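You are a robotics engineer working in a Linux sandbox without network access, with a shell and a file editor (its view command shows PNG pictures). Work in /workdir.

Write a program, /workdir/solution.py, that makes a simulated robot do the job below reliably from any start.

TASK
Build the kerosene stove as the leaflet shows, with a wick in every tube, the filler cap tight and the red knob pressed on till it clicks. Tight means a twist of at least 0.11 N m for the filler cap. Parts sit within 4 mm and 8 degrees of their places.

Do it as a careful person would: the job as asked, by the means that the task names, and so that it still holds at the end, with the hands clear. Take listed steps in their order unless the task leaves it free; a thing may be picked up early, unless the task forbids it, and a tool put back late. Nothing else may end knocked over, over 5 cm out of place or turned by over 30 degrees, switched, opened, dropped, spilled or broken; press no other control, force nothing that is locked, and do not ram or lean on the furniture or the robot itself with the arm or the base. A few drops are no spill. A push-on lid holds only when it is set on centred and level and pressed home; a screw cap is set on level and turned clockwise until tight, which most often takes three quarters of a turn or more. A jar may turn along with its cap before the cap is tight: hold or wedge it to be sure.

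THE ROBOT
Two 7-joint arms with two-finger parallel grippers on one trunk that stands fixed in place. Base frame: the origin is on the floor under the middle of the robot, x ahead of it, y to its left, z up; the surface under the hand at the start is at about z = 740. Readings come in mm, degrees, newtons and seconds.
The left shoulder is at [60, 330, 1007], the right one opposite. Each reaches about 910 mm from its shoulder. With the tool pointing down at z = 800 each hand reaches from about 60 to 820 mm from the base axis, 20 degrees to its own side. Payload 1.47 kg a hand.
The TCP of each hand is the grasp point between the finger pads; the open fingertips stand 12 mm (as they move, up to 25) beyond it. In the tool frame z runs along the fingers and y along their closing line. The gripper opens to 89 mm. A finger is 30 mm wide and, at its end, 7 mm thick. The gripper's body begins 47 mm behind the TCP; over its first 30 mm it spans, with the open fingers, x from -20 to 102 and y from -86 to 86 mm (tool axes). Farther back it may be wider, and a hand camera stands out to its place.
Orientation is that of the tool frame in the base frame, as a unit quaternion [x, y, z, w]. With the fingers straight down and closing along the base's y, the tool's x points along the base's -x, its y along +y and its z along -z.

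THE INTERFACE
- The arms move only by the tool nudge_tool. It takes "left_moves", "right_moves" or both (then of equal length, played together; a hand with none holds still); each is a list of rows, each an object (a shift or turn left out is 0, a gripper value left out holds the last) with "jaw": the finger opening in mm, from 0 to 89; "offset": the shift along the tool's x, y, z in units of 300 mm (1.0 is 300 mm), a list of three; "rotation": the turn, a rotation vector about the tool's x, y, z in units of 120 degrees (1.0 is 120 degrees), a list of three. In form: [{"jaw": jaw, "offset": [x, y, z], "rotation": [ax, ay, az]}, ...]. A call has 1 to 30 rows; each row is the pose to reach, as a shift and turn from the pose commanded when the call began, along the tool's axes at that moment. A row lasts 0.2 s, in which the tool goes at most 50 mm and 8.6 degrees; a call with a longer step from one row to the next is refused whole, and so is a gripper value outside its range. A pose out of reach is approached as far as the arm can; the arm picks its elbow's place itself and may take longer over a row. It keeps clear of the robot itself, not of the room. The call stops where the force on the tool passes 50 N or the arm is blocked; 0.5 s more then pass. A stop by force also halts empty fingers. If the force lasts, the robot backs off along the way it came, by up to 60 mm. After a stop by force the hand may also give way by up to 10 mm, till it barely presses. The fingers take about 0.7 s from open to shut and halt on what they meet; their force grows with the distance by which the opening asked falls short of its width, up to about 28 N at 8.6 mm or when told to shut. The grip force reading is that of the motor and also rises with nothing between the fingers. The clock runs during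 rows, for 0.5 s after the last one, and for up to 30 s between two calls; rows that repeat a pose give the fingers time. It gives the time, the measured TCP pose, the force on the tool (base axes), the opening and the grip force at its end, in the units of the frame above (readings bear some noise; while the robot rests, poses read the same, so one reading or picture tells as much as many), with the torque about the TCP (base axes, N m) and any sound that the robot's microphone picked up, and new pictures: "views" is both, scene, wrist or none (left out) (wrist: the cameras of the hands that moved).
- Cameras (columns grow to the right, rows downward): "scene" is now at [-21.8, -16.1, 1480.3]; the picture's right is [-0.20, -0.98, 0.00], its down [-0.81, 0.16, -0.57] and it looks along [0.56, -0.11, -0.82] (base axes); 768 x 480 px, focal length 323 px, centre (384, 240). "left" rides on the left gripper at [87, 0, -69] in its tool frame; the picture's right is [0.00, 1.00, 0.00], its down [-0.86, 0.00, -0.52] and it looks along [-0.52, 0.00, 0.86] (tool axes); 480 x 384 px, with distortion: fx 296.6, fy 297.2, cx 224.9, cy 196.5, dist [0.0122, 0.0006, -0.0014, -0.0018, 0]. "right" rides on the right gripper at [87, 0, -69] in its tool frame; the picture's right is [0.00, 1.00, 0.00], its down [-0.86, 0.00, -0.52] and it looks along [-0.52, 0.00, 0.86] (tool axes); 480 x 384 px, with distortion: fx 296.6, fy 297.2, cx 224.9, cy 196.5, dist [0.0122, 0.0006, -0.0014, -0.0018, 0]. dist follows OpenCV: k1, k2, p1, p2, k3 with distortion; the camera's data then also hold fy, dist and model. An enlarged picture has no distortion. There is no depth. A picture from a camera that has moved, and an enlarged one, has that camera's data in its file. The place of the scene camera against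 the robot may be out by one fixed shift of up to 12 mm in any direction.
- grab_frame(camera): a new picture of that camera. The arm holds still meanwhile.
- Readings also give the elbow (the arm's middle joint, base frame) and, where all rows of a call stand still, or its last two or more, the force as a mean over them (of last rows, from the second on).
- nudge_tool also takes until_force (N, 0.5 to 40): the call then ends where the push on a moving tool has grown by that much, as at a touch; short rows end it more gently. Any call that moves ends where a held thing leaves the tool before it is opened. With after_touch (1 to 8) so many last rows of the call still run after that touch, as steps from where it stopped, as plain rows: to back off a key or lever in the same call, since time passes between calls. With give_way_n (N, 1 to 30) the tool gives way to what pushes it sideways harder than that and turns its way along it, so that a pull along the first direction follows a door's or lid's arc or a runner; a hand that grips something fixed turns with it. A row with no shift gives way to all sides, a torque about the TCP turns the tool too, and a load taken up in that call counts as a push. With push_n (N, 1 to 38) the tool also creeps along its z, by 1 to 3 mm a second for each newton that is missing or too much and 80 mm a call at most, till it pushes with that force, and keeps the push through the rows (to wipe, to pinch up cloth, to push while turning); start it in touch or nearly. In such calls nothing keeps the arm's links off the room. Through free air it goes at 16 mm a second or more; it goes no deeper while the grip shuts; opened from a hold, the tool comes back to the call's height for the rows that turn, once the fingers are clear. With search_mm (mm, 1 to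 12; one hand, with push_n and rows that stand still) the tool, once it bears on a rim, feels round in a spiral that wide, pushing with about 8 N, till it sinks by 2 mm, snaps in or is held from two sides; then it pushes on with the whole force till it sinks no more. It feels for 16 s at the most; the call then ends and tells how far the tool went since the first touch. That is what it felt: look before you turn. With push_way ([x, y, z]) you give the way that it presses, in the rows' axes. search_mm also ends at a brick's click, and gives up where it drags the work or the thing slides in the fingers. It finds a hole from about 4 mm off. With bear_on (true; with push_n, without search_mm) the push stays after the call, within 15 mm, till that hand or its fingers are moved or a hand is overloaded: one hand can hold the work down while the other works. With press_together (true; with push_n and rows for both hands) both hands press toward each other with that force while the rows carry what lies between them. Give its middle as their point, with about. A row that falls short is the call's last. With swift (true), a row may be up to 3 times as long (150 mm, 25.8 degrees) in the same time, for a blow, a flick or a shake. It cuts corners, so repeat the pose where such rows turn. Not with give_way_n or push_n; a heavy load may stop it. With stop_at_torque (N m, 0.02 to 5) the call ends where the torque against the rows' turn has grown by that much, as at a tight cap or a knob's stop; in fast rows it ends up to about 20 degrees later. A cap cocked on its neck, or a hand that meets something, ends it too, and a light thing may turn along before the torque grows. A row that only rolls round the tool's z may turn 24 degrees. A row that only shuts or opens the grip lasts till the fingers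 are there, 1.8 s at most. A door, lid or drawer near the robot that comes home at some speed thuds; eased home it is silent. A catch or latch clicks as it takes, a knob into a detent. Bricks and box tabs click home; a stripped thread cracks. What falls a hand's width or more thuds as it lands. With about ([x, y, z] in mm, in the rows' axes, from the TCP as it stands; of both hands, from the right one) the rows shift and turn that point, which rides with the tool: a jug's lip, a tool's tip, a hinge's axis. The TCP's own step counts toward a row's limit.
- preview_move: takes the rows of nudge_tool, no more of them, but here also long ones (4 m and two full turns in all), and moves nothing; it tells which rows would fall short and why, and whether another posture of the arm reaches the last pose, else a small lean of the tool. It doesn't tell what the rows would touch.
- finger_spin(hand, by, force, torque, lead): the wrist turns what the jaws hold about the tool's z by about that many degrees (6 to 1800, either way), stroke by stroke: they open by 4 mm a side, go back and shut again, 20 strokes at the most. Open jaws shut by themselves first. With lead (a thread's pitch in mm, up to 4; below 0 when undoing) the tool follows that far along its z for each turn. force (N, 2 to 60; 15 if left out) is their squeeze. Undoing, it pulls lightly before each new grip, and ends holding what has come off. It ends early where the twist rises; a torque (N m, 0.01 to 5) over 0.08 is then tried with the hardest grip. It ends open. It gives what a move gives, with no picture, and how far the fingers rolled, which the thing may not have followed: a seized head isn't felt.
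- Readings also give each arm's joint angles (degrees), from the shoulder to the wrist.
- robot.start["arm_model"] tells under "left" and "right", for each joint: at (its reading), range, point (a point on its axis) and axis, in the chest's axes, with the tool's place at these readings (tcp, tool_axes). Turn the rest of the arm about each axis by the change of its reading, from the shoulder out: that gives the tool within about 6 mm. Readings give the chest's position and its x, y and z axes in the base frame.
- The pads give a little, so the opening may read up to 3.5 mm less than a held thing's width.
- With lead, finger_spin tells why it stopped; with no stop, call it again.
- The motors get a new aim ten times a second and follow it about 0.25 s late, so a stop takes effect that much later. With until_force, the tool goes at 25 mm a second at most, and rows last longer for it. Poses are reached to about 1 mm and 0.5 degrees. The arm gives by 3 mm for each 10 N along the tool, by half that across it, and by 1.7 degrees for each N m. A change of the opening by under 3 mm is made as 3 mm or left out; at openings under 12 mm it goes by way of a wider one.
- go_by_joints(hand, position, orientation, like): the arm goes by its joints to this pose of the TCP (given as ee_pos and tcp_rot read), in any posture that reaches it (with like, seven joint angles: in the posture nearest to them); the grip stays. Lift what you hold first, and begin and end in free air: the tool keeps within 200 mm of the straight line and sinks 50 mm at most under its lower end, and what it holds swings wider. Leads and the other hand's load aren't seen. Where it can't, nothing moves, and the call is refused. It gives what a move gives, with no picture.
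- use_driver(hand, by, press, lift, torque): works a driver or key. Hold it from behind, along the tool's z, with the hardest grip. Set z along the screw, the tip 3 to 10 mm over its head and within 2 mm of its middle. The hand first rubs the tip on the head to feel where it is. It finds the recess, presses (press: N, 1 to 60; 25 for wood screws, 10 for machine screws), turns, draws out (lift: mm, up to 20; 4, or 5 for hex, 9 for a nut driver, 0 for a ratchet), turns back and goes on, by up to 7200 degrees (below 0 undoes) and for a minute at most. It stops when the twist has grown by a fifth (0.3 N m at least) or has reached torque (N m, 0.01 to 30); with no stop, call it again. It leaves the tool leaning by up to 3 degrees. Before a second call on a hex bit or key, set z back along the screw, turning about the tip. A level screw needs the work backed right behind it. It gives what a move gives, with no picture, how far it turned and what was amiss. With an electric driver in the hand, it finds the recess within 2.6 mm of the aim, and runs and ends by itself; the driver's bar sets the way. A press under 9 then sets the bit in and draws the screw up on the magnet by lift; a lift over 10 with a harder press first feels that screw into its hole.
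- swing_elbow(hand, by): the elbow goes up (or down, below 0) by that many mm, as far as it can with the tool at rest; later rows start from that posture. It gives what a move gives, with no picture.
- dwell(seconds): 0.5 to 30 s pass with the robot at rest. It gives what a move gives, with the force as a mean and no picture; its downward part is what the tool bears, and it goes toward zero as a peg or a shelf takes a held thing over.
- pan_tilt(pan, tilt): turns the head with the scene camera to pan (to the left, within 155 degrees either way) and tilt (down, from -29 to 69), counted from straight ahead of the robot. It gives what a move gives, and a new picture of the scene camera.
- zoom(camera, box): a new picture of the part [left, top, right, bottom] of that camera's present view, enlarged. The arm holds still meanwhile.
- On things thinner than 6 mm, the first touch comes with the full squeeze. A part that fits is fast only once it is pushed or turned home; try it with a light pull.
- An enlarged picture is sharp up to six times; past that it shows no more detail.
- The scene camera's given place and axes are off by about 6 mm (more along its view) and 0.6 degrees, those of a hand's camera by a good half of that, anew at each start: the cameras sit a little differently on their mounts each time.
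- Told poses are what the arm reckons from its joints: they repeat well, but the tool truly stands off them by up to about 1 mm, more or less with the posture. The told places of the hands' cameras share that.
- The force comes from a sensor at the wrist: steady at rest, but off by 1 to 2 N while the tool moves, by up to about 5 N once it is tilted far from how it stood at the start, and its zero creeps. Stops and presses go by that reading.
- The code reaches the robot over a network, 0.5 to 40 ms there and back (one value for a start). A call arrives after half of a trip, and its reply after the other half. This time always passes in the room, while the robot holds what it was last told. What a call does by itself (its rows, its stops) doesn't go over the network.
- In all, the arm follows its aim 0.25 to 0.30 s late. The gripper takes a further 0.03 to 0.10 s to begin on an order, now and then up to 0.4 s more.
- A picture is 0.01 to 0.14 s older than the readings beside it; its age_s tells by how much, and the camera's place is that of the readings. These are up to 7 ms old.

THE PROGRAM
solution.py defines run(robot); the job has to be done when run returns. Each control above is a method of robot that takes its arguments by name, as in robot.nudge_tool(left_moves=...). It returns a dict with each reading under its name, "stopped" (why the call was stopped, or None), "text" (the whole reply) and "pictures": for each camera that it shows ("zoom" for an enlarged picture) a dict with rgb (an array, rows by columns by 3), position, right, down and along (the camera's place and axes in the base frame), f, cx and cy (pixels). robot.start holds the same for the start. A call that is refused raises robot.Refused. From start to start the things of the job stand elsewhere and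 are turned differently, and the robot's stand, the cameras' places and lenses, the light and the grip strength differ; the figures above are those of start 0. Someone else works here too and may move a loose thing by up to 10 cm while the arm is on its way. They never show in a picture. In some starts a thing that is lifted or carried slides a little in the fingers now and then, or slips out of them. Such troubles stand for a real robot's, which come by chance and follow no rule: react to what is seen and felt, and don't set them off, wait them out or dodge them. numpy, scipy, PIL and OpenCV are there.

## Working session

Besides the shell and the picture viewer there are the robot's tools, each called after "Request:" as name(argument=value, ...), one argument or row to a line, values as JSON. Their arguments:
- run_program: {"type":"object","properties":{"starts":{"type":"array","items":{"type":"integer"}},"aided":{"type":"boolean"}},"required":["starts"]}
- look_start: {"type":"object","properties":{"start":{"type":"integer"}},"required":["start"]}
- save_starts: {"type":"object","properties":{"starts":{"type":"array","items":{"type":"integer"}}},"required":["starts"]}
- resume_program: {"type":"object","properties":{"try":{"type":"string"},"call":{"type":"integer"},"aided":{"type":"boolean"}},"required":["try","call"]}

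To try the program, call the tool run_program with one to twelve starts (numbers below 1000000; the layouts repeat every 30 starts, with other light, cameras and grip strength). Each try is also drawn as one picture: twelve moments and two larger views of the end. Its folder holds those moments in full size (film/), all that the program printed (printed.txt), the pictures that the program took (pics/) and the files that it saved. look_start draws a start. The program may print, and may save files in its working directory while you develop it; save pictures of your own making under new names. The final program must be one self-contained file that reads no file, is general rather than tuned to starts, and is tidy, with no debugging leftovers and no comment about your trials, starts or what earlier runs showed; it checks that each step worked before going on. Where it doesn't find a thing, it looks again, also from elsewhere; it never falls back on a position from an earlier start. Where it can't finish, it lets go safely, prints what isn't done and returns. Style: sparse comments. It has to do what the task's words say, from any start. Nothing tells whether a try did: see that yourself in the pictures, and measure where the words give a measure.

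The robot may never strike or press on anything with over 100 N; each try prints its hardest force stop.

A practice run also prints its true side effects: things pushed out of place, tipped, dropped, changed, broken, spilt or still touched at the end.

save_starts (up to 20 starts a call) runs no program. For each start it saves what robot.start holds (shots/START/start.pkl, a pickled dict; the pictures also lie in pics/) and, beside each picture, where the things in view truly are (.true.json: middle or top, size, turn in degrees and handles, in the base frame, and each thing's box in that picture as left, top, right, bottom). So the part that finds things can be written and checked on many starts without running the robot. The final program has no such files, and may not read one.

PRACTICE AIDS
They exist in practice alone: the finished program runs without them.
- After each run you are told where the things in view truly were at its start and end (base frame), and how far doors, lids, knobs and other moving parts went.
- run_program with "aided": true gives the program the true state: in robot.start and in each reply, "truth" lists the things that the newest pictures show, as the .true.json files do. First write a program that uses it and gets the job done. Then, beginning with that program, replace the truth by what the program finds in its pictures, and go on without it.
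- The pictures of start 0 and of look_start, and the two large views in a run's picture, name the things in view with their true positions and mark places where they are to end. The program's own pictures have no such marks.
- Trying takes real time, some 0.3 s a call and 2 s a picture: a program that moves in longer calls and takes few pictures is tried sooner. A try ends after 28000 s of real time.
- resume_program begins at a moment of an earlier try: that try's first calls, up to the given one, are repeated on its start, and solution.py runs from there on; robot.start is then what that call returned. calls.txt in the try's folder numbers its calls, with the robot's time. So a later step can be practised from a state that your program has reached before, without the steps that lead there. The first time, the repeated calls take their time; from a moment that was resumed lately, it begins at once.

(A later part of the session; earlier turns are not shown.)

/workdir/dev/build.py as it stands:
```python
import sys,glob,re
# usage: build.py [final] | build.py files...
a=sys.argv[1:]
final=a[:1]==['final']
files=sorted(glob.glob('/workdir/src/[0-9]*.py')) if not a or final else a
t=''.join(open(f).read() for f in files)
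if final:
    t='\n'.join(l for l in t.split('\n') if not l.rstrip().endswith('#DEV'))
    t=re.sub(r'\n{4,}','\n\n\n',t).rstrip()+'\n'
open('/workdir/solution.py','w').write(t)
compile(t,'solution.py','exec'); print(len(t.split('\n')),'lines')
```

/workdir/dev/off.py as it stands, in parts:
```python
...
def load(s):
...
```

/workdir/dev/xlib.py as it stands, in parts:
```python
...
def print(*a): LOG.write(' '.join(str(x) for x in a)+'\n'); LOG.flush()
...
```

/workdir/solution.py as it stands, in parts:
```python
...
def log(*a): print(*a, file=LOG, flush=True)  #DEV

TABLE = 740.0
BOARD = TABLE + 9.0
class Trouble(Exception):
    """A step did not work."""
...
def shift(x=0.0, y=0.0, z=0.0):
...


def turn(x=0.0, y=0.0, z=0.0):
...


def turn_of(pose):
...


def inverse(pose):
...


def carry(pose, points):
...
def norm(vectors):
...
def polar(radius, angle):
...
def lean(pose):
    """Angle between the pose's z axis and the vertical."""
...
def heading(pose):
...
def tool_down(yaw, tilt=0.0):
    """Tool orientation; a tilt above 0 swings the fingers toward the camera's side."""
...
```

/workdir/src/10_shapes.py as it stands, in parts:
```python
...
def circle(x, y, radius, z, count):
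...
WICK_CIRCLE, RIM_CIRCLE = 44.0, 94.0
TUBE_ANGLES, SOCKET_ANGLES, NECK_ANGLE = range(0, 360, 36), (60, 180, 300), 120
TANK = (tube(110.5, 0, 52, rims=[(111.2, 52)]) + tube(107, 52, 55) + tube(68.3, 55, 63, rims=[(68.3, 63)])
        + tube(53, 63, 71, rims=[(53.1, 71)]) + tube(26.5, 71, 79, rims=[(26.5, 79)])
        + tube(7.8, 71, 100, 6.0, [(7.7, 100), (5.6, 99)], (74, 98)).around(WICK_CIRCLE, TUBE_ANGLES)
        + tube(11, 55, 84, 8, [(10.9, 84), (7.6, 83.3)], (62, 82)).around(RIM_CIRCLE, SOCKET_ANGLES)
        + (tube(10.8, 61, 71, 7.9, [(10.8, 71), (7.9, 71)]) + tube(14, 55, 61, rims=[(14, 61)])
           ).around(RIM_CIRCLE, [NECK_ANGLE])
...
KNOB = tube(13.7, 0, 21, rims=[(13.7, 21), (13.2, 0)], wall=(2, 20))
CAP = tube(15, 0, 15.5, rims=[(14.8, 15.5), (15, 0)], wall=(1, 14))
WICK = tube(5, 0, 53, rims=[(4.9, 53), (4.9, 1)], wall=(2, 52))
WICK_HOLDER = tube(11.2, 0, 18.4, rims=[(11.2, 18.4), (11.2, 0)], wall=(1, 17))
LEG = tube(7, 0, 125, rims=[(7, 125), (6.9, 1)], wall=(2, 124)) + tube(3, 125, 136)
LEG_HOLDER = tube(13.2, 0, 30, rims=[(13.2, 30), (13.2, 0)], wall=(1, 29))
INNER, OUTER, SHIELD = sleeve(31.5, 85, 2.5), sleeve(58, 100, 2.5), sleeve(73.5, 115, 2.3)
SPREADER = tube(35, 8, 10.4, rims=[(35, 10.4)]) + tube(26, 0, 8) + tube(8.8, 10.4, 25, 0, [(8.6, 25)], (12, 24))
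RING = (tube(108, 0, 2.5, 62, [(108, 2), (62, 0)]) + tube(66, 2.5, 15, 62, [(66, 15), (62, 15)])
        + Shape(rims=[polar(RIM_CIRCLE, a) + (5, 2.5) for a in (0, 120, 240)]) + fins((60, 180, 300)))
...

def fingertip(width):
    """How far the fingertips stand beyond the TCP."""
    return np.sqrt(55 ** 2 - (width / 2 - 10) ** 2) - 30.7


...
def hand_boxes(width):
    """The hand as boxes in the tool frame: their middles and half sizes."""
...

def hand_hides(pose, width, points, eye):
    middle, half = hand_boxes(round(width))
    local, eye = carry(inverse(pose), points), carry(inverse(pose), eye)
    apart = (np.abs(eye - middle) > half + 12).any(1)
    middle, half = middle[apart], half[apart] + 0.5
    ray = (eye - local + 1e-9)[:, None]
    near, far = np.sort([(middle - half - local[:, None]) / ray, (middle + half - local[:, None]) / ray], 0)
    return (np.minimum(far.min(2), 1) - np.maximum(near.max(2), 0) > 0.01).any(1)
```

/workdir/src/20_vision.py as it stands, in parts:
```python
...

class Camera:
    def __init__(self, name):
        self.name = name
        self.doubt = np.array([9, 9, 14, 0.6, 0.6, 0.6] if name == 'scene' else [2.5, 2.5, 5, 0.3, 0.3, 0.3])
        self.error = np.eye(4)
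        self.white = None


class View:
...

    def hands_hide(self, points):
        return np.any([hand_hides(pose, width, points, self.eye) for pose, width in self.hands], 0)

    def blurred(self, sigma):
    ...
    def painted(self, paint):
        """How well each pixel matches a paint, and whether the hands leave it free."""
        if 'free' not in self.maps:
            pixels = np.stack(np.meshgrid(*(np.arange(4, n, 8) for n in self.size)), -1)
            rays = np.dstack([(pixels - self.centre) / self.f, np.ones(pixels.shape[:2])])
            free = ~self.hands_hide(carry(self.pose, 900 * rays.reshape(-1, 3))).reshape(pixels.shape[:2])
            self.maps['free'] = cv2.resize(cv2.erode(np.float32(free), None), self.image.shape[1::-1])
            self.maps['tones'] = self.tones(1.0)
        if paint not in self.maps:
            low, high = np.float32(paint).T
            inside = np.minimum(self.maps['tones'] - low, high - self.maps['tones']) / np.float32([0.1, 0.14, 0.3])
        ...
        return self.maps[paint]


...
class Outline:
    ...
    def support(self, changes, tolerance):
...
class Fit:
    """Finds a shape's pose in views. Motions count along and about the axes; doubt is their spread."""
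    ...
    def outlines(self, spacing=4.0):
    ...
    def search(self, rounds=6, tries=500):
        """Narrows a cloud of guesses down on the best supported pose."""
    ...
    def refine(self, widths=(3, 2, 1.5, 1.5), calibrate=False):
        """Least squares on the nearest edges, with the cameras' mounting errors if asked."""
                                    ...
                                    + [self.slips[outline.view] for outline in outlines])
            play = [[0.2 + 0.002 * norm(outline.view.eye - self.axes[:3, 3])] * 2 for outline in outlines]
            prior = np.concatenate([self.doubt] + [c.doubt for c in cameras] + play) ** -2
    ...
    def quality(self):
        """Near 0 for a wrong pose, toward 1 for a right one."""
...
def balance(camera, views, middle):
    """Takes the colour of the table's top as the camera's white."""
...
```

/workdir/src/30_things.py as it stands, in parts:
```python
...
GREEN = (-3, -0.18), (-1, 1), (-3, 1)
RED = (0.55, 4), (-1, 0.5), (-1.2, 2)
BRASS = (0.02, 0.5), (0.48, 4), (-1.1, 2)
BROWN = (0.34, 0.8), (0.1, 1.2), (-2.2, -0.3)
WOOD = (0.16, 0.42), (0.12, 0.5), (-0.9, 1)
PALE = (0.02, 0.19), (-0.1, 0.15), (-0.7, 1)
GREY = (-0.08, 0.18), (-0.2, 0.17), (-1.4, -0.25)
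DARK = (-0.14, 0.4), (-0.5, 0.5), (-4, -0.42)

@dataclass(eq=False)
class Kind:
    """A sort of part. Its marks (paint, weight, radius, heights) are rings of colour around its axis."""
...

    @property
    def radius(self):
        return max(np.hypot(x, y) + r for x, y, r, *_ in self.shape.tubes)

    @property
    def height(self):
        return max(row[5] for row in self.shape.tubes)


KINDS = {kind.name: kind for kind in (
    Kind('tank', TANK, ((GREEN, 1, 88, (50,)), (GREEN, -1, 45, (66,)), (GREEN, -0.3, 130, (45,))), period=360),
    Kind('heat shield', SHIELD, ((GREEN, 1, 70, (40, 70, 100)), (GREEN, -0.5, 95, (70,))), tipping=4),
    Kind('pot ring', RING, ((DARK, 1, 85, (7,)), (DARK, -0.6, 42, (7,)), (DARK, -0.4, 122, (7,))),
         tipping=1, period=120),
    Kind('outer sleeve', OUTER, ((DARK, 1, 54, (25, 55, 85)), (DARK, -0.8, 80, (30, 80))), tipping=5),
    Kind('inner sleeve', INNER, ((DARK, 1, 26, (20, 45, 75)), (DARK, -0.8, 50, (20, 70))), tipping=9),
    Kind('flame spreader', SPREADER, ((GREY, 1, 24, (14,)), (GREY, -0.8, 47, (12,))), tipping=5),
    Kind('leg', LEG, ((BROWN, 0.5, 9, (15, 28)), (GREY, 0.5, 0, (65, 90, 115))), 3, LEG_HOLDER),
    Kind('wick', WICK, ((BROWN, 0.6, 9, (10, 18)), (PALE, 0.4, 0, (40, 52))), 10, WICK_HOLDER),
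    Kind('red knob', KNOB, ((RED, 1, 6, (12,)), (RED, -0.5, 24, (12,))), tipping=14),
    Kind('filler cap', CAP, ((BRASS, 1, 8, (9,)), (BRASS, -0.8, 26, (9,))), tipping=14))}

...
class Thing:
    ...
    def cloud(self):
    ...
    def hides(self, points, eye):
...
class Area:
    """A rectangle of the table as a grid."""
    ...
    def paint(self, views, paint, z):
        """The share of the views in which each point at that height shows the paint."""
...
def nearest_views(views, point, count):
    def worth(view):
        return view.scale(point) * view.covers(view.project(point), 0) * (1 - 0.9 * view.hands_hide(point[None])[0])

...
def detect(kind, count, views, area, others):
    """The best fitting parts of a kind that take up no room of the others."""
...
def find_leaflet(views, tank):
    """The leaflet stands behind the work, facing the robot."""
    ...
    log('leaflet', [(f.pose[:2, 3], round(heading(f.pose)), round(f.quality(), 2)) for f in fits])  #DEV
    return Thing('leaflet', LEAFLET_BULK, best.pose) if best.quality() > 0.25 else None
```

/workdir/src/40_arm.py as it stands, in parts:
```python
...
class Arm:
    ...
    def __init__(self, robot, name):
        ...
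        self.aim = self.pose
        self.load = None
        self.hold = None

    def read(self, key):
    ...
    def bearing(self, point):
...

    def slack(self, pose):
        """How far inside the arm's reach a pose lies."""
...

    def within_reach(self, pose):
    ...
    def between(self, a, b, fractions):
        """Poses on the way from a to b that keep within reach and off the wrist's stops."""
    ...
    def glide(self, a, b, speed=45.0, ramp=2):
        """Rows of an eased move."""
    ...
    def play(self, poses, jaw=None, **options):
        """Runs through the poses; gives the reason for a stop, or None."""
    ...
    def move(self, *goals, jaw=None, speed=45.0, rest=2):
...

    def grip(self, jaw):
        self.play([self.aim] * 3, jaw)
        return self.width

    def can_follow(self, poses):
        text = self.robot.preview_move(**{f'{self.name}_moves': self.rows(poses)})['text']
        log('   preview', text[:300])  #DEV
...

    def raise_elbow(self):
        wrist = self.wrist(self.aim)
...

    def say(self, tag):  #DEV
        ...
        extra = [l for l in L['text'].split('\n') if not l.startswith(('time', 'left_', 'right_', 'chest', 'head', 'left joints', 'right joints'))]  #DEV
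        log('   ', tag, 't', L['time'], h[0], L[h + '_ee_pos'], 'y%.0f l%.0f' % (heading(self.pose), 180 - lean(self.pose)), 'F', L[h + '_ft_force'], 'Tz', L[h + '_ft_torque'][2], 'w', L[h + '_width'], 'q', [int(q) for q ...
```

View /workdir/view/a.png

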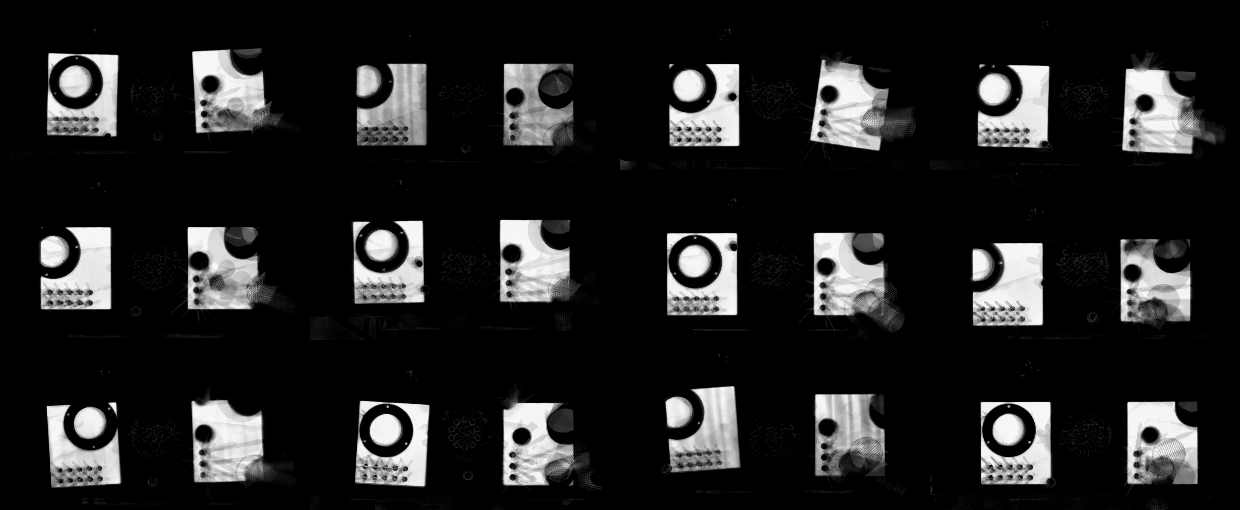

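```bash
cd /workdir; python3 - <<'EOF'
p='src/10_shapes.py'; t=open(p).read()
a=t.index('def hand_hides')
t=t[:a]+'''def hand_distance(pose, width, points):
    middle, half = hand_boxes(round(width))
    local = carry(inverse(pose), points)
    local = local[(local > (middle - half).min(0) - 25).all(1) & (local < (middle + half).max(0) + 25).all(1)]
    outside = np.abs(local[:, None] - middle) - half
    return (norm(np.maximum(outside, 0)) + np.minimum(outside.max(2), 0)).min(initial=25)


'''+t[a:]
open(p,'w').write(t)

p='src/20_vision.py'; t=open(p).read()
a=t.index('class Camera'); b=t.index('    @property\n    def pose(self):\n        return self.told')
t=t[:a]+'''def told_pose(picture):
    pose = shift(*picture['position'])
    axes = np.column_stack([picture['right'], picture['down'], picture['along']])
    pose[:3, :3] = Rotation.from_matrix(axes).as_matrix()
    return pose


class Camera:
    def __init__(self, name, picture, arm=None):
        self.name, self.arm = name, arm
        self.mount = inverse(arm.pose) @ told_pose(picture) if arm else told_pose(picture)
        self.size = np.array(picture['rgb'].shape[1::-1])
        self.f, self.centre = picture['f'], np.array([picture['cx'], picture['cy']])
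        self.doubt = np.array([2.5, 2.5, 5, 0.3, 0.3, 0.3] if arm else [9, 9, 14, 0.6, 0.6, 0.6])
        self.error = np.eye(4)
        self.white = None

    def box(self, point, radius):
        """The part of the picture around a point; None if the point is out of sight."""
        local = carry(inverse(self.arm.pose @ self.mount if self.arm else self.mount), point)
        middle = local[:2] / max(local[2], 1) * self.f + self.centre
        if (middle < 0).any() or (middle > self.size).any():
            return None
        half = self.size / 2 * np.clip(2 * self.f * radius / local[2] / self.size[1], 1 / 6, 1)
        middle = np.clip(middle, half, self.size - half)
        return [int(round(edge)) for edge in np.r_[middle - half, middle + half]]


class View:
    """An undistorted picture, its camera and where the hands and the arms' links stood."""

    def __init__(self, picture, camera, hands, links):
        self.camera, self.hands, self.links = camera, hands, links
        self.image = np.sqrt(picture['rgb'].astype(np.float32) / 255)
        self.size = np.array(self.image.shape[1::-1])
        self.f, self.centre = picture['f'], np.array([picture['cx'], picture['cy']]) - 0.5
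        self.told = told_pose(picture)
        self.play = 0.002
        self.maps = {}

'''+t[b:]
t=t.replace('''    def hands_hide(self, points):
        return np.any([hand_hides(pose, width, points, self.eye) for pose, width in self.hands], 0)
''','''    def robot_hides(self, points):
        eye = self.eye
        rays, links = (points - eye) / norm(points - eye)[:, None], self.links - eye
        along = np.maximum(rays @ links.T, 0)
        hidden = (norm(links) ** 2 - along ** 2 < LINK_RADIUS ** 2).any(1)
        return hidden | np.any([hand_hides(pose, width, points, eye) for pose, width in self.hands], 0)
''').replace('hands_hide','robot_hides').replace("whether the hands leave it free","whether the robot leaves it free")
t=t.replace("[[0.2 + 0.002 * norm(outline.view.eye - self.axes[:3, 3])] * 2 for outline in outlines]","[[o.view.play * (100 + norm(o.view.eye - self.axes[:3, 3]))] * 2 for o in outlines]")
open(p,'w').write(t)

p='src/10_shapes.py'; t=open(p).read()
t=t.replace("def fingertip(width):","LINK_RADIUS = 65.0\n\n\ndef fingertip(width):")
open(p,'w').write(t)

p='src/30_things.py'; t=open(p).read()
t=t.replace('hands_hide','robot_hides')
a=t.index('@dataclass(eq=False)\nclass Kind'); b=t.index('@dataclass(eq=False)\nclass Thing')
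t=t[:a]+'''@dataclass(frozen=True)
class Grip:
    """The fingers close on the axis, or on a wall at the offset, and reach from top down to level."""
    width: float
    level: float
    top: float
    offset: float = 0.0
    cost: float = 0.0

    def pose(self, tilt, side):
        """The tool in the part's frame, with the pads centred on the gripped stretch."""
        bite, slope = self.top - self.level, np.tan(np.radians(abs(tilt))) + 1e-9
        across = max(min(31 * np.cos(np.radians(tilt)), bite / slope) - bite * slope, 0) / 2
        way = 1 if tilt >= 0 else -1
        return (shift(way * across, side * self.offset, self.level) @ tool_down(0, tilt)
                @ shift(way * 15.5, 0, -fingertip(self.width)))


@dataclass(eq=False)
class Kind:
    """A sort of part. Its marks (paint, weight, radius, heights) are rings of colour around its axis.
    Above its seat it is lined up at the hovers, meets its guide at entry and may be let go below guided."""
    name: str
    shape: Shape
    marks: tuple
    grips: tuple = ()
    hovers: tuple = ()
    entry: float = 0.0
    guided: float = 0.0
    count: int = 1
    holder: Shape = None
    tipping: float = 0.0
    period: int = 0

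    @property
    def radius(self):
        return max(np.hypot(x, y) + r for x, y, r, *_ in self.shape.tubes)

    @property
    def height(self):
        return max(row[5] for row in self.shape.tubes)


KINDS = {kind.name: kind for kind in (
    Kind('tank', TANK, ((GREEN, 1, 88, (50,)), (GREEN, -0.5, 45, (66,)), (GREEN, -0.3, 130, (45,))), period=360),
    Kind('heat shield', SHIELD, ((GREEN, 1, 70, (40, 70, 100)), (GREEN, -0.5, 95, (70,))),
         (Grip(3.7, 101, 115, 72.3),), (138, 45), 8, 4, tipping=4),
    Kind('pot ring', RING, ((DARK, 1, 85, (7,)), (DARK, -0.6, 42, (7,)), (DARK, -0.4, 122, (7,))),
         (Grip(5.1, 4.5, 15, 64),), (28,), 13, 4, tipping=1, period=120),
    Kind('outer sleeve', OUTER, ((DARK, 1, 54, (25, 55, 85)), (DARK, -0.8, 80, (30, 80))),
         (Grip(4.5, 82, 100, 56.7),), (130, 72), 8, 4, tipping=5),
    Kind('inner sleeve', INNER, ((DARK, 1, 26, (20, 45, 75)), (DARK, -0.8, 50, (20, 70))),
         (Grip(63, 60, 85), Grip(7, 68, 85, 29, 25)), (70,), 8, 4, tipping=9),
    Kind('flame spreader', SPREADER, ((GREY, 1, 24, (14,)), (GREY, -0.8, 47, (12,))),
         (Grip(17.7, 13, 25),), (23,), 8, 4, tipping=5),
    Kind('leg', LEG, ((BROWN, 0.5, 9, (15, 28)), (GREY, 0.5, 0, (65, 90, 115))),
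         (Grip(14, 103, 125),), (45,), 30, 16, 3, LEG_HOLDER),
    Kind('wick', WICK, ((BROWN, 0.6, 9, (10, 18)), (PALE, 0.4, 0, (40, 52))),
         (Grip(10, 36, 53),), (45,), 30, 21, 10, WICK_HOLDER),
    Kind('red knob', KNOB, ((RED, 1, 6, (12,)), (RED, -0.5, 24, (12,))),
         (Grip(27.5, 6, 21), Grip(27.5, 11, 21, cost=10)), (26,), 11, 4, tipping=14),
    Kind('filler cap', CAP, ((BRASS, 1, 8, (9,)), (BRASS, -0.8, 26, (9,))),
         (Grip(30, 4, 15.5), Grip(30, 8, 15.5, cost=15)), (15,), 0, 3, tipping=14))}


'''+t[b:]
open(p,'w').write(t)

p='src/40_arm.py'; t=open(p).read()
t=t.replace('''        self.load = None
        self.hold = None
''','''        self.home = shift(330, 370 * self.side, 1150) @ tool_down(-90 * self.side)
        self.load = self.grip = self.hold = None
''')
t=t.replace('''    def slack(self, pose):''','''    def links(self):
        """Points along the upper arm and the forearm."""
        elbow, wrist = self.read('elbow'), self.shoulder + self.wrist(self.pose)
        return np.vstack([np.linspace(self.shoulder, elbow, 6), np.linspace(elbow, wrist, 7)])

    def slack(self, pose):''')
t=t.replace('''    def grip(self, jaw):
        self.play([self.aim] * 3, jaw)
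        return self.width

    def can_follow(self, poses):
''','''    def feel(self, goal, speed=4.0, force=4.0):
        """A slow move that ends at a touch; tells whether it did."""
        return bool(self.play(self.glide(self.aim, goal, speed, 1) + [goal], until_force=force))

    def jaws(self, opening):
        self.play([self.aim] * 3, opening)
        return self.width

    def can_follow(self, *goals):
        marks = np.linspace(0, 1, 30 // len(goals) + 1)[1:]
        poses = [pose for a, b in zip((self.aim,) + goals, goals) for pose in self.between(a, b, marks)]
''')
t=t.replace('''    def raise_elbow(self):''','''    @property
    def twisted(self):
        return abs(self.read('joint angles')[2]) > 50

    def untwist(self):
        """Goes home by the joints, into a posture with the elbow up."""
        self.reply = self.robot.go_by_joints(
            hand=self.name, position=self.home[:3, 3].tolist(), like=[-8, -30, 0, 115, 0, 95, 85],
            orientation=Rotation.from_matrix(self.home[:3, :3]).as_quat().tolist())
        self.aim = self.pose
        self.say('untwist')  #DEV

    def raise_elbow(self):''')
open(p,'w').write(t)
EOF
cat > src/50_bench.py <<'EOF'


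# ---------------------------------------------------------------- the workplace

class Obstacles:
    def __init__(self, things, boards):
        self.points = np.vstack([np.zeros((0, 3))] + [thing.cloud for thing in things])
        self.boards = boards

    def gap(self, arm, pose, width):
        """Room around the hand and the forearm, up to 25. The ground is known well and counts as farther."""
        middle, half = hand_boxes(round(width))
        ground = (carry(pose, middle)[:, 2] - half @ np.abs(pose[2, :3])).min() - TABLE
        if ground < BOARD - TABLE + 8:
            ground = min(ground, hand_distance(pose, width, self.boards))
        points = self.points[np.abs(self.points[:, :2] - pose[:2, 3]).max(1) < 550]
        gap = min(3 * (ground - 1.5), hand_distance(pose, width, points))
        wrist = arm.wrist(pose)
        forearm = arm.shoulder + np.outer([1, 0.87, 0.74], wrist)
        points = points[points[:, 2] > forearm[:, 2].min() - LINK_RADIUS - 25]
        return min(gap, norm(points[:, None] - forearm).min(initial=100) - LINK_RADIUS)

    def carrying_gap(self, arm, pose, width):
        gap = self.gap(arm, pose, width)
        if arm.load:
            kind, local = arm.load.kind, carry(inverse(pose @ arm.hold), self.points)
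            near = (norm(local[:, :2]) < kind.radius + 25) & (np.abs(local[:, 2] - kind.height / 2) < kind.height / 2 + 25)
            gap = min(gap, kind.shape.distance(local[near]).min(initial=25))
        return gap


class Bench:
    """The table as the cameras have shown it, and the ways over it."""

    def __init__(self, robot):
        self.robot = robot
        self.arms = [Arm(robot, 'left'), Arm(robot, 'right')]
        self.cameras = {name: Camera(name, robot.start['pictures'][name], arm)
                        for name, arm in zip(('left', 'right', 'scene'), self.arms + [None])}
        self.tank = None
        self.fixtures, self.loose, self.fitted = [], [], []
        self.boards = np.zeros((0, 3))

    def things(self, *without):
        """All that stands on the table."""
        for part in self.fitted:
            part.pose = self.tank.pose @ part.seat
        things = [self.tank] + self.fitted + self.loose + self.fixtures
        return [thing for thing in things if thing and thing not in without]

    def obstacles(self, *without):
        return Obstacles(self.things(*without), self.boards)

    def around(self, point, *without):
        """What may hide something at that point."""
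        for arm in self.arms:
            if arm.load:
                arm.load.pose = arm.pose @ arm.hold
        things = self.things() + [arm.load for arm in self.arms if arm.load]
        return [thing for thing in things if thing not in without and norm(thing.pose[:2, 3] - point[:2]) < 260]

    # -- ways

    def travel(self, arm, goal, jaw=None):
        """Up, across and down, as low as leaves room."""
        obstacles, start, width = self.obstacles(), arm.aim, max(arm.width, jaw or 0)
        ends = [(pose[:3, 3], obstacles.carrying_gap(arm, pose, width) - 1) for pose in (start, goal)]

        def clear(a, b):
            steps = int(norm(a[:3, 3] - b[:3, 3]) / 20 + norm(turn_of(inverse(a) @ b)) / 10) + 2
            return all(obstacles.carrying_gap(arm, pose, width)
                       > min([18] + [gap + 0.1 * norm(pose[:2, 3] - end[:2]) for end, gap in ends])
                       for pose in arm.between(a, b, np.linspace(0, 1, steps)))

        def raised(pose, height, back):
            pull = polar(-back, arm.bearing(pose[:3, 3]))
            return arm.within_reach(shift(*pull, height - pose[2, 3]) @ pose)

        for back in (0, 80):
            for height in np.arange(max(start[2, 3], goal[2, 3]), 1250, 20):
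                way = [start] + [raised(pose, height, b) for pose, b in
                                 ((start, 0), (start, back), (goal, back), (goal, 0))] + [goal]
                way = [b for a, b in zip([2 * start] + way, way) if not np.allclose(a, b, atol=0.001)]
                if all(clear(a, b) for a, b in zip(way, way[1:])):
                    log(f'  travel {arm.name} at {height:.0f} back {back} to', goal[:3, 3])  #DEV
                    return arm.move(*way[1:] or [goal], jaw=jaw)
        raise Trouble(f'there is no free way for the {arm.name} hand')

    def park(self, arm):
        if norm(arm.aim[:3, 3] - arm.home[:3, 3]) > 10 or arm.twisted:
            self.travel(arm, arm.home)
            if arm.twisted:
                arm.untwist()

    def ready(self, arm):
        """Gives this arm the room and a good posture."""
        self.park(self.arms[arm.side > 0])
        if arm.twisted:
            self.park(arm)
        arm.raise_elbow()

    def hover_to_see(self, arm, point, distance, winding):
        """Brings the hand's camera over a point, with the wrist rolled about so far."""
        options = []
        for wind, tilt, aside in itertools.product(range(25, 340, 10), range(-10, 50, 10), (10, 18, 26, 34)):
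            axes = tool_down(arm.bearing(point) + wind * arm.side, tilt)
            eye = point - distance * (axes @ turn(y=-aside))[:3, 2]
            pose = shift(*eye - carry(axes, self.cameras[arm.name].mount[:3, 3])) @ axes
            if pose[2, 3] > 1040 and arm.slack(pose) > 10:
                options.append((abs(wind - winding) + 0.7 * abs(tilt) + 0.5 * abs(aside - 26), pose))
        obstacles = self.obstacles()
        for _, pose in sorted(options, key=lambda option: option[0]):
            if obstacles.carrying_gap(arm, pose, arm.width) > 20:
                try:
                    return self.travel(arm, pose)
                except Trouble:
                    return

    # -- looking

    def look(self, name, point=None, radius=0):
        """A list with one new view of the point, or of all that the camera sees; empty if it is out of sight."""
        camera = self.cameras[name]
        box = [0, 0, *camera.size.tolist()] if point is None else camera.box(point, radius)
        if box is None:
            return []
        picture = self.robot.zoom(camera=name, box=box)['pictures']['zoom']
        view = View(picture, camera, [(arm.pose, arm.width) for arm in self.arms],
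                    np.vstack([arm.links() for arm in self.arms]))
        note_view(view, picture)  #DEV
        return [view]

    def look_over_table(self):
        return [view for x in (380, 660) for y in (-340, 0, 340) for view in self.look('scene', [x, y, 780], 190)]

    def fly_over(self, arm, round_):
        """Views of the hand's half of the table, and closer ones of the tank. Each round looks from elsewhere."""
        views, close = self.look(arm.name), []
        tank = self.tank.pose[:3, 3] + [0, 0, 70]
        board = tank + [(0, 130, -60)[round_ % 3], (300, 250, 400)[round_ % 3] * arm.side, -50]
        for point, distance, winding in ((board, 450, 230), (tank, 370, 290), (tank, 370, 180), (tank, 370, 70),
                                         (board, 450, 80)):
            self.hover_to_see(arm, point, distance, winding + (0, 40, -35)[round_ % 3])
            views += self.look(arm.name)
            if point is tank:
                close += self.look(arm.name, tank, 125)
        self.park(arm)
        return views, close

    def find_tank(self, views):
        if self.tank:
            pose = self.tank.pose
            fit = Fit(TANK, pose, pose, [3, 3, 0, 0, 0, 1.5], nearest_views(views, self.tank.middle, 2), self.fitted)
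            if fit.search().refine().quality() > 0.45:
                self.tank.pose = fit.pose
                return
        found = detect(KINDS['tank'], 1, views, Area((200, -550), (950, 550), 3), [])
        if not found:
            raise Trouble('the tank is not to be seen')
        self.tank = found[0]

    def calibrate(self, close, scene):
        """Takes the cameras' mounting errors from the tank, which all of them see."""
        pose = shift(*self.tank.pose[:2, 3], TABLE) @ turn(z=heading(self.tank.pose))
        first = Fit(TANK, pose, pose, [9, 9, 0, 0, 0, 1], close).search()
        fit = Fit(TANK, first.pose, first.pose @ shift(z=80), [6, 6, 0, 0, 0, 1], close).refine((8, 6, 4, 3, 2, 1.5), True)
        if fit.quality() < 0.45:
            raise Trouble('the hands do not see the tank')
        axes, camera = fit.pose @ shift(z=80), self.cameras['scene']
        seen = Fit(TANK, fit.pose, axes, [15, 15, 0, 0, 0, 1], scene).search(8)
        camera.error = inverse(camera.mount) @ fit.pose @ inverse(seen.pose) @ camera.mount @ camera.error
        seen = Fit(TANK, fit.pose, axes, [0] * 6, scene).refine((4, 3, 2, 1.5, 1.5), True)
        self.tank.pose = fit.pose
        log('calibrated', fit.pose[:3, 3], heading(fit.pose), fit.quality(), seen.quality(), [c.error[:3, 3] for c in self.cameras.values()])  #DEV

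    def missing(self, kind):
        known = self.loose + self.fitted + [arm.load for arm in self.arms if arm.load]
        return kind.count - sum(thing.kind is kind for thing in known)

    def survey(self, needed=()):
        """Finds the tank and the loose parts; looks again from elsewhere while a needed kind is missing."""
        first = self.tank is None
        for arm in self.arms:
            self.park(arm)
        whole, scene = self.look('scene'), self.look_over_table()
        if first:
            balance(self.cameras['scene'], whole, (520, 0))
        self.find_tank(scene)
        if first:
            self.fixtures = find_leaflet(whole + scene, self.tank.pose[:3, 3])
        views = list(scene)
        for round_ in range(3):
            flights = [self.fly_over(arm, round_) for arm in self.arms]
            views += flights[0][0] + flights[1][0]
            if first and not round_:
                self.calibrate(flights[0][1] + flights[1][1], scene)
                for camera in self.cameras.values():
                    balance(camera, views, self.tank.pose[:3, 3])
            self.find_parts(views)
            if not any(self.missing(kind) for kind in needed):
                return

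    def find_parts(self, views):
        x, y = self.tank.pose[:2, 3]
        area = Area((x - 330, y - 680), (x + 420, y + 680))
        wood = cv2.morphologyEx(np.uint8(area.paint(views, WOOD, BOARD) > 0.45), cv2.MORPH_OPEN, np.ones((3, 3)))
        spots = area.xy[::2, ::2][cv2.dilate(wood, None)[::2, ::2] > 0]
        self.boards = np.c_[spots, np.full(len(spots), BOARD)]
        self.loose = []
        for kind in list(KINDS.values())[1:]:
            if self.missing(kind):
                self.loose += detect(kind, self.missing(kind), views, area, [self.tank] + self.fitted + self.loose)
        for part in self.loose:
            if part.kind.holder:
                part.holder = Thing('holder', part.kind.holder, part.pose)
                self.fixtures = [thing for thing in self.fixtures if norm(thing.pose[:2, 3] - part.pose[:2, 3]) > 15]
                self.fixtures.append(part.holder)
            log('  ', part.name, part.pose[:3, 3], 'lean %.1f' % lean(part.pose))  #DEV

    def refit(self, part, arm):
        """Measures a loose part from close by."""
        kind, middle = part.kind, part.middle
        radius = 25 + max(kind.radius, kind.height / 2)
        views = self.look(arm.name, middle, radius) + self.look('scene', middle, radius + 20)
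        others = self.around(middle, part)
        doubt = [2.5, 2.5, 2 if kind.tipping else 0.5] + [0.6 * kind.tipping or 1.0] * 2 + [1.5 * (kind.period > 0)]
        fit = Fit(kind.shape, part.pose, shift(*middle), doubt, views, others).search().refine()
        if lean(fit.pose) < 0.7 * kind.tipping:
            level = min((TABLE, BOARD), key=lambda z: abs(z - fit.pose[2, 3]))
            flat = shift(*carry(fit.pose, [0, 0, kind.height / 2])[:2], level) @ turn(z=heading(fit.pose))
            fit = Fit(kind.shape, flat, flat, [1.5, 1.5, 0.5, 0.2, 0.2, doubt[5]], views, others).search(3).refine()
        note_fit('refit', fit, part.pose)  #DEV
        if fit.quality() < 0.35:
            raise Trouble(f'the {kind.name} is not where it was')
        part.pose = fit.pose

    def sight(self, arm, point, radius):
        """Follows the tank, and gives new views of the point that agree with it."""
        views = []
        for view in self.look(arm.name, point, radius) + self.look('scene', point, radius + 20):
            near = view.camera.arm is arm
            fit = Fit(TANK, self.tank.pose, shift(*point), [2, 2, 1.5, 0, 0, 0.6], [view], self.around(point, self.tank))
            sure = fit.search(4).refine().quality() > 0.4 and fit.seen > 40
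            note_fit('tank', fit, self.tank.pose)  #DEV
            if near and not sure:
                raise Trouble('the tank is not where it was')
            if near:
                self.tank.pose = shift(z=TABLE - fit.pose[2, 3]) @ fit.pose
            if sure:
                view.told, view.play = self.tank.pose @ inverse(fit.pose) @ view.told, 0.0005
                views.append(view)
        return views
EOF
cat > src/60_build.py <<'EOF'


# ---------------------------------------------------------------- assembling

TILTS = (0, 12, -12, 22, -22, 31, -31, 39, -39, 46, -46)
ANGLES = np.arange(0, 360, 10)
LEAD = 4.0
TWIST = 0.18


def tight_cost(gap, slack):
    """How much a pose suffers from little room and little reach."""
    if gap < 1 or slack < 3:
        return np.inf
    return 0.6 * max(0, 7 - gap) ** 2 + 0.25 * max(0, 45 - slack)


def parting(grip):
    """The opening that lets go."""
    return max(12.0, grip.width + 7)


@dataclass
class Plan:
    cost: float
    arm: Arm
    part: Thing
    grip: Grip
    take: np.ndarray
    opening: float
    put: np.ndarray


class Builder:
    def __init__(self, robot):
        self.robot = robot
        self.bench = Bench(robot)

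    # -- planning

    @staticmethod
    def approach(part, grip, take):
        """The tool just above a grasp."""
        return part.pose @ shift(z=part.kind.height - grip.level + 22) @ take

    def taking(self, arm, part, grip, take, obstacles):
        """Cost and opening of a grasp."""
        tool = part.pose @ take
        slack = min(arm.slack(tool), arm.slack(self.approach(part, grip, take)))
        options = [(np.inf, 0)]
        for spare, cost in ((16, 0), (9, 5)) if slack >= 3 else ():
            opening = max(grip.width + spare, 12)
            if hand_distance(take, opening, part.shape.cloud) > 1:
                options.append((cost + tight_cost(obstacles.gap(arm, tool, opening), slack), opening))
        return min(options)

    def putting(self, arm, kind, grip, seat, tool, obstacles):
        """Cost of a tool pose at the seat, and how far above it the part has to be let go."""
        hover = shift(z=kind.hovers[0]) @ tool
        slack = min(arm.slack(tool), arm.slack(hover) + 10)
        options = [(np.inf, 0)]
        for rise in np.linspace(0, kind.guided - 2, 1 + int(kind.guided / 5)) if slack >= 13 else ():
            gap = obstacles.gap(arm, shift(z=rise) @ tool, parting(grip))
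            options.append((0.3 * rise + tight_cost(gap, slack), rise))
            if gap > 7:
                break
        cost, rise = min(options)
        if cost < np.inf and kind.radius < 20:
            eye = (hover @ self.bench.cameras[arm.name].mount)[:3, 3]
            foot = carry(seat, [[0, 0, kind.hovers[0]]])
            cost += 12 * any(part.hides(foot, eye)[0] for part in self.bench.fitted)
        return cost, rise

    def plans(self, part, seat):
        """Ways to take a part to its seat, the best first."""
        kind, obstacles, plans = part.kind, self.bench.obstacles(part), []
        for tilt, grip, arm in itertools.product(TILTS, kind.grips, self.bench.arms):
            base = grip.cost + 0.35 * abs(tilt) + 3 * (tilt < 0) + 0.02 * max(0, -arm.side * part.pose[1, 3] + 150)
            if sum(plan.cost < base for plan in plans) >= 2:
                continue
            for side in (1, -1) if grip.offset else (1,):
                takes = [turn(z=angle) @ grip.pose(tilt, side) for angle in ANGLES]
                starts, openings = np.transpose([self.taking(arm, part, grip, take, obstacles) for take in takes])
                if starts.min() == np.inf:
                    continue
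                ends = np.array([self.putting(arm, kind, grip, seat, seat @ take, obstacles)[0] for take in takes])
                here, there = (np.array([arm.winding(pose @ take) for take in takes]) for pose in (part.pose, seat))
                costs = (base + (starts + 0.01 * np.abs(here - arm.winding(arm.aim)))[:, None] + ends
                         + 0.03 * np.abs(here[:, None] - there))
                if kind.period:
                    costs[(ANGLES[:, None] - ANGLES) % kind.period > 0] = np.inf
                i, j = np.unravel_index(costs.argmin(), costs.shape)
                if costs[i, j] < np.inf:
                    plans.append(Plan(costs[i, j], arm, part, grip, takes[i], openings[i], seat @ takes[j]))
        return sorted(plans, key=lambda plan: plan.cost)

    def choose(self, kind, seat):
        parts = [part for part in self.bench.loose if part.kind is kind]
        if not parts:
            raise Trouble(f'no {kind.name} is to be seen')
        for part in sorted(parts, key=lambda part: norm(part.pose[:2, 3] - seat[:2, 3])):
            for plan in self.plans(part, seat)[:8]:
                log(f'plan {kind.name} cost {plan.cost:.1f} {plan.arm.name} lean {180 - lean(plan.take):.0f} wind {plan.arm.winding(part.pose @ plan.take):.0f} {plan.arm.winding(plan.put):.0f} open {plan.opening:.0f} level {plan.grip.level}')  #DEV
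                self.bench.ready(plan.arm)
                if plan.arm.can_follow(self.approach(part, plan.grip, plan.take), part.pose @ plan.take,
                                       shift(z=kind.hovers[0]) @ plan.put, plan.put):
                    return plan
        raise Trouble(f'no hand can bring the {kind.name} to its place')

    # -- handling

    def fetch(self, kind, seat):
        """Picks a part up; gives the arm that holds it."""
        for _ in range(3):
            plan = self.choose(kind, seat)
            arm, part, grip = plan.arm, plan.part, plan.grip
            self.bench.travel(arm, self.approach(part, grip, plan.take), plan.opening)
            self.bench.refit(part, arm)
            if self.taking(arm, part, grip, plan.take, self.bench.obstacles(part))[0] < np.inf:
                break
        else:
            raise Trouble(f'there is no room to take the {kind.name}')
        above = self.approach(part, grip, plan.take)
        arm.move(above, rest=0)
        touched = arm.feel(part.pose @ plan.take, 5)
        if touched and norm(arm.pose[:3, 3] - (part.pose @ plan.take)[:3, 3]) > 3:
            arm.move(above)
            raise Trouble(f'the fingers met something on the way to the {kind.name}')
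        if abs(arm.jaws(0) - grip.width) > 2.5:
            arm.jaws(plan.opening)
            arm.move(above)
            raise Trouble(f'the fingers missed the {kind.name}')
        self.bench.loose.remove(part)
        arm.load, arm.grip, arm.hold = part, grip, inverse(plan.take)
        if part.holder:
            arm.move(part.pose @ shift(z=part.holder.shape.cloud[:, 2].max() + 22) @ plan.take, speed=15, rest=0)
        else:
            arm.move(shift(z=45) @ arm.aim, speed=15, rest=0)
        part.holder = None
        return arm

    def measure_load(self, arm, seat):
        """Finds how the part lies in the fingers, in the same pictures as the tank."""
        part, pose = arm.load, arm.pose @ arm.hold
        kind, grip = part.kind, arm.grip
        point = (carry(pose, [0, 0, kind.height]) + seat[:3, 3]) / 2
        views = self.bench.sight(arm, point, max(65 + 0.7 * kind.radius, 15 + point[2] - seat[2, 3]))
        axes = shift(*carry(arm.pose, [0, 0, 17])) @ turn(z=heading(arm.pose))
        doubt = [3, 2, 2.5, 2.5, 2, 2.0 * (kind.period > 0)] if grip.offset else [2.5, 1, 2.5, 0.8, 2.5, 0]
        fit = Fit(kind.shape, pose, axes, doubt, views, self.bench.around(point, part)).search().refine()
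        note_fit('held', fit, pose)  #DEV
        if fit.quality() < 0.3:
            raise Trouble(f'the {kind.name} is not as it was taken')
        arm.hold = inverse(arm.pose) @ fit.pose

    def line_up(self, arm, seat, hover):
        """Brings the held part over its seat, which is given in the tank's frame."""
        for _ in range(4):
            self.measure_load(arm, self.bench.tank.pose @ seat)
            goal = shift(z=hover) @ self.bench.tank.pose @ seat @ inverse(arm.hold)
            miss = inverse(arm.pose @ arm.hold) @ goal @ arm.hold
            arm.move(goal, speed=10)
            if norm(miss[:3, 3]) < 3 and norm(turn_of(miss)) < 3:
                return
        raise Trouble(f'the {arm.load.name} does not line up')

    def deliver(self, arm, seat):
        """Sets the held part on its seat; gives that seat as the part is turned."""
        bench, kind, obstacles = self.bench, arm.load.kind, self.bench.obstacles()
        options = []
        for spin in range(0, 360, kind.period or 5):
            pose = bench.tank.pose @ seat @ turn(z=spin)
            tool = pose @ inverse(arm.hold)
            cost, rise = self.putting(arm, kind, arm.grip, pose, tool, obstacles)
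            options.append((cost + 0.03 * abs(arm.winding(tool) - arm.winding(arm.aim)), rise, spin))
        cost, rise, spin = min(options)
        log(f'deliver cost {cost:.1f} rise {rise} spin {spin}')  #DEV
        if cost == np.inf:
            raise Trouble(f'the {kind.name} cannot be set down as it is held')
        seat = seat @ turn(z=spin)

        def tool(height):
            return shift(z=height) @ bench.tank.pose @ seat @ inverse(arm.hold)

        bench.travel(arm, tool(kind.hovers[0]))
        self.line_up(arm, seat, kind.hovers[0])
        for _ in range(3):
            blocked = False
            for hover in kind.hovers[1:]:
                blocked = arm.feel(tool(hover), 5)
                if not blocked:
                    self.line_up(arm, seat, hover)
            stages = ((kind.entry + 4, 5), (max(kind.entry - 4, rise), 1.2), (rise - 1.0 * (not rise), 3))
            blocked = blocked or any(arm.feel(tool(height), speed) for height, speed in stages)
            height = arm.pose[2, 3] - tool(0)[2, 3]
            log(f'lowered to {height:.1f} blocked {blocked}')  #DEV
            if height < kind.guided:
                return seat
            arm.move(tool(kind.hovers[0]), speed=10)
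            self.line_up(arm, seat, kind.hovers[0])
        raise Trouble(f'the {kind.name} does not go onto its seat')

    def let_go(self, arm):
        part, grip = arm.load, arm.grip
        part.pose = arm.pose @ arm.hold
        arm.load = None
        arm.jaws(parting(grip))
        arm.move(shift(z=part.kind.height - grip.level + 25) @ arm.aim, speed=15)
        return part

    def check_seated(self, arm, part, seat):
        """Looks whether a part sits as it should, and notes how it does."""
        kind, pose = part.kind, self.bench.tank.pose @ seat
        middle = carry(pose, [0, 0, kind.height / 2])
        views = self.bench.sight(arm, middle, 65 + 0.7 * kind.radius)
        pose = self.bench.tank.pose @ seat
        doubt = [1.2, 1.2, 5, 1.5, 1.5, 1.5 * (kind.period > 0)]
        fit = Fit(kind.shape, pose, pose, doubt, views, self.bench.around(middle, part)).search().refine()
        note_fit('seated', fit, pose)  #DEV
        if fit.quality() < 0.3 or norm(fit.change[:3]) > 4 or lean(fit.pose) > 6:
            raise Trouble(f'the {kind.name} does not sit in its place')
        part.seat = inverse(self.bench.tank.pose) @ fit.pose

    def press_knob(self, arm):
        start = arm.aim
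        for depth in np.arange(2, 13, 2.0):
            arm.play([shift(z=-depth) @ start] * 2)
            if 'click' in arm.reply['text']:
                break
            if arm.read('ft_force')[2] > 32:
                break
        arm.play([shift(z=0.5) @ arm.pose] * 2)

    def twist(self, arm, axis):
        """The torque that the hand feels about an upright axis."""
        lever = (arm.pose[:3, 3] - axis) / 1000
        return (arm.read('ft_torque') + np.cross(lever, arm.read('ft_force')))[2]

    def screw_stroke(self, neck):
        """The arm, the first tool pose and the length of the best stroke at the cap."""
        obstacles, grip, best = self.bench.obstacles(), Grip(30, -4, 7), (0, None, None, 0)
        for tilt, arm in itertools.product(TILTS, self.bench.arms):
            tools = [neck @ turn(z=-angle) @ grip.pose(tilt, 1) for angle in np.arange(0, 520, 10)]
            free = [min(arm.slack(tool), arm.slack(shift(z=45) @ tool)) > 8
                    and obstacles.gap(arm, shift(z=-3) @ tool, grip.width + 10) > 2.5 for tool in tools[:36]] * 2
            for i in range(36):
                steps = min((free[i:] + [False]).index(False) - 1, 15)
                worth = (10 * steps * (1 - abs(tilt) / 120) * (1.2 if arm.load else 1)
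                         - 0.02 * abs(arm.winding(tools[i]) - 180 - 5 * steps))
                if steps > 1 and worth > best[0]:
                    best = worth, arm, tools[i], 10 * steps
        if not best[1]:
            raise Trouble('no hand can turn the filler cap')
        return best[1:]

    def tighten(self, arm, start, length, axis):
        """Turns the cap clockwise, stroke by stroke, until it bears the twist."""
        def at(angle, sink):
            return shift(*axis[:2], -sink) @ turn(z=-angle) @ shift(*-axis[:2]) @ start

        for _ in range(int(1500 / length) + 1):
            arm.move(start, jaw=40)
            zero = self.twist(arm, axis)
            if abs(arm.jaws(0) - 30.3) > 2.5:
                arm.jaws(40)
                raise Trouble('the fingers missed the filler cap')
            angle = 0
            while angle < length - 2:
                angles = np.linspace(angle, length, int((length - angle) / 7.5) + 2)[1:]
                stop = arm.play([at(a, 1.2 + LEAD * a / 360) for a in angles], stop_at_torque=0.09)
                angle = (heading(start) - heading(arm.pose) + 20) % 360 - 20
                sink = start[2, 3] - arm.pose[2, 3]
                for _ in range(8 if stop else 0):
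                    angle += 1.5
                    arm.play([at(angle, sink)] * 3)
                    log(f'   twist {self.twist(arm, axis) - zero:.3f}')  #DEV
                    if self.twist(arm, axis) - zero > TWIST:
                        arm.jaws(40)
                        return
            arm.jaws(40)
        raise Trouble('the filler cap does not get tight')

    def mount(self, kind, seat):
        bench = self.bench
        held = [arm for arm in bench.arms if arm.load]
        arm = held[0] if held else self.fetch(kind, bench.tank.pose @ seat)
        seat = self.deliver(arm, seat)
        if kind.name == 'red knob':
            self.press_knob(arm)
        if kind.name == 'filler cap':
            neck = bench.tank.pose @ seat
            turner, start, length = self.screw_stroke(neck)
            log('stroke', turner.name, 180 - lean(start), turner.winding(start), length)  #DEV
        part = self.let_go(arm)
        if kind.name == 'filler cap':
            arm = turner
            bench.ready(arm)
            bench.travel(arm, shift(z=45) @ start, 40)
            self.tighten(arm, start, length, neck[:3, 3])
            arm.move(shift(z=45) @ arm.aim, speed=15)
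            seat = shift(z=-9) @ seat
        self.check_seated(arm, part, seat)
        bench.fitted.append(part)

    def seats(self, name):
        """Where the parts of a kind belong, in the tank's frame."""
        def fitted(name):
            return [part.seat for part in self.bench.fitted if part.name == name]

        if name == 'flame spreader':
            return [shift(*carry(fitted('inner sleeve')[0], [0, 0, 85])[:2], 148)]
        if name == 'pot ring':
            tips = np.array([carry(seat, [0, 0, 130])[:2] for seat in fitted('leg')])
            middle = tips.mean(0)
            return [shift(*middle, 180) @ turn(z=np.angle((((tips - middle) @ [1, 1j]) ** 3).sum(), deg=True) / 3)]
        radius, angles, z = {
            'red knob': (RIM_CIRCLE, [0], 65), 'filler cap': (RIM_CIRCLE, [NECK_ANGLE], 71),
            'wick': (WICK_CIRCLE, TUBE_ANGLES, 71), 'inner sleeve': (0, [0], 71), 'outer sleeve': (0, [0], 63),
            'heat shield': (0, [0], 55), 'leg': (RIM_CIRCLE, SOCKET_ANGLES, 55)}[name]
        return [shift(*polar(radius, angle), z) for angle in angles]

    def build(self):
        bench = self.bench
        for arm in bench.arms:
            arm.move(arm.within_reach(shift(z=max(0, 1130 - arm.aim[2, 3])) @ arm.aim))
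            arm.untwist()
        bench.survey(list(KINDS.values())[1:])
        for name in STEPS:
            seats = self.seats(name)
            for seat in sorted(seats, key=lambda seat: -(bench.tank.pose @ seat)[0, 3]):
                log(f'==== {name} t {self.robot_time():.0f} cpu {time.process_time():.0f}')  #DEV
                self.mount(KINDS[name], seat)
        for arm in bench.arms:
            bench.park(arm)

    def robot_time(self):  #DEV
        return max(a.reply['time'] for a in self.bench.arms)  #DEV


STEPS = ('red knob', 'filler cap', 'wick', 'inner sleeve', 'flame spreader', 'outer sleeve', 'heat shield', 'leg',
         'pot ring')


def run(robot):
    try:
        Builder(robot).build()
    except Trouble as trouble:
        print(trouble)
EOF
cat > src/05_dev.py <<'EOF'
import os  #DEV
VIEWS = [0]  #DEV
def note_view(view, picture):  #DEV
    VIEWS[0] += 1; view.number = VIEWS[0]  #DEV
FITS = [0]  #DEV
def note_fit(tag, fit, before):  #DEV
    FITS[0] += 1; q = fit.quality(); ims = []  #DEV
    d = fit.pose @ inverse(before)  #DEV
    each = [(o.view.camera.name[0], int(o.count), round(float(o.support(np.zeros((1, 6)), 1.5)[0] / (o.count + 5)), 2)) for o in fit.outlines()]  #DEV
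    log(f'  fit{FITS[0]} {tag} q {q:.2f}', each, 'at', fit.pose[:3, 3], 'd', fit.pose[:3, 3] - before[:3, 3], 'rot', turn_of(d).round(1), 'lean %.1f' % lean(fit.pose), 'sd', fit.spread[:5])  #DEV
    if tag == 'tank' and q > 0.55: return  #DEV
    for o in fit.outlines(5.0):  #DEV
        im = (o.view.image ** 1.5 * 255).astype(np.uint8)[..., ::-1].copy()  #DEV
        for p in o.pixels: cv2.circle(im, tuple(np.round(p).astype(int).tolist()), 1, (255, 0, 255), -1)  #DEV
        ims.append(cv2.resize(im, None, fx=384 / im.shape[0], fy=384 / im.shape[0], interpolation=cv2.INTER_AREA))  #DEV
    if ims: cv2.imwrite(f'fit{FITS[0]:03d}_{tag}.jpg', np.hstack(ims), [cv2.IMWRITE_JPEG_QUALITY, 80])  #DEV
EOF
sed -i "s/    return Thing('leaflet', LEAFLET_BULK, best.pose) if best.quality() > 0.25 else None/    return [Thing('leaflet', LEAFLET_BULK, best.pose)] if best.quality() > 0.25 else []/" src/30_things.py
python3 dev/build.py; python3 -m pyflakes solution.py 2>&1 | head
```

```text
1512 lines
python3.13: No module named pyflakes
```

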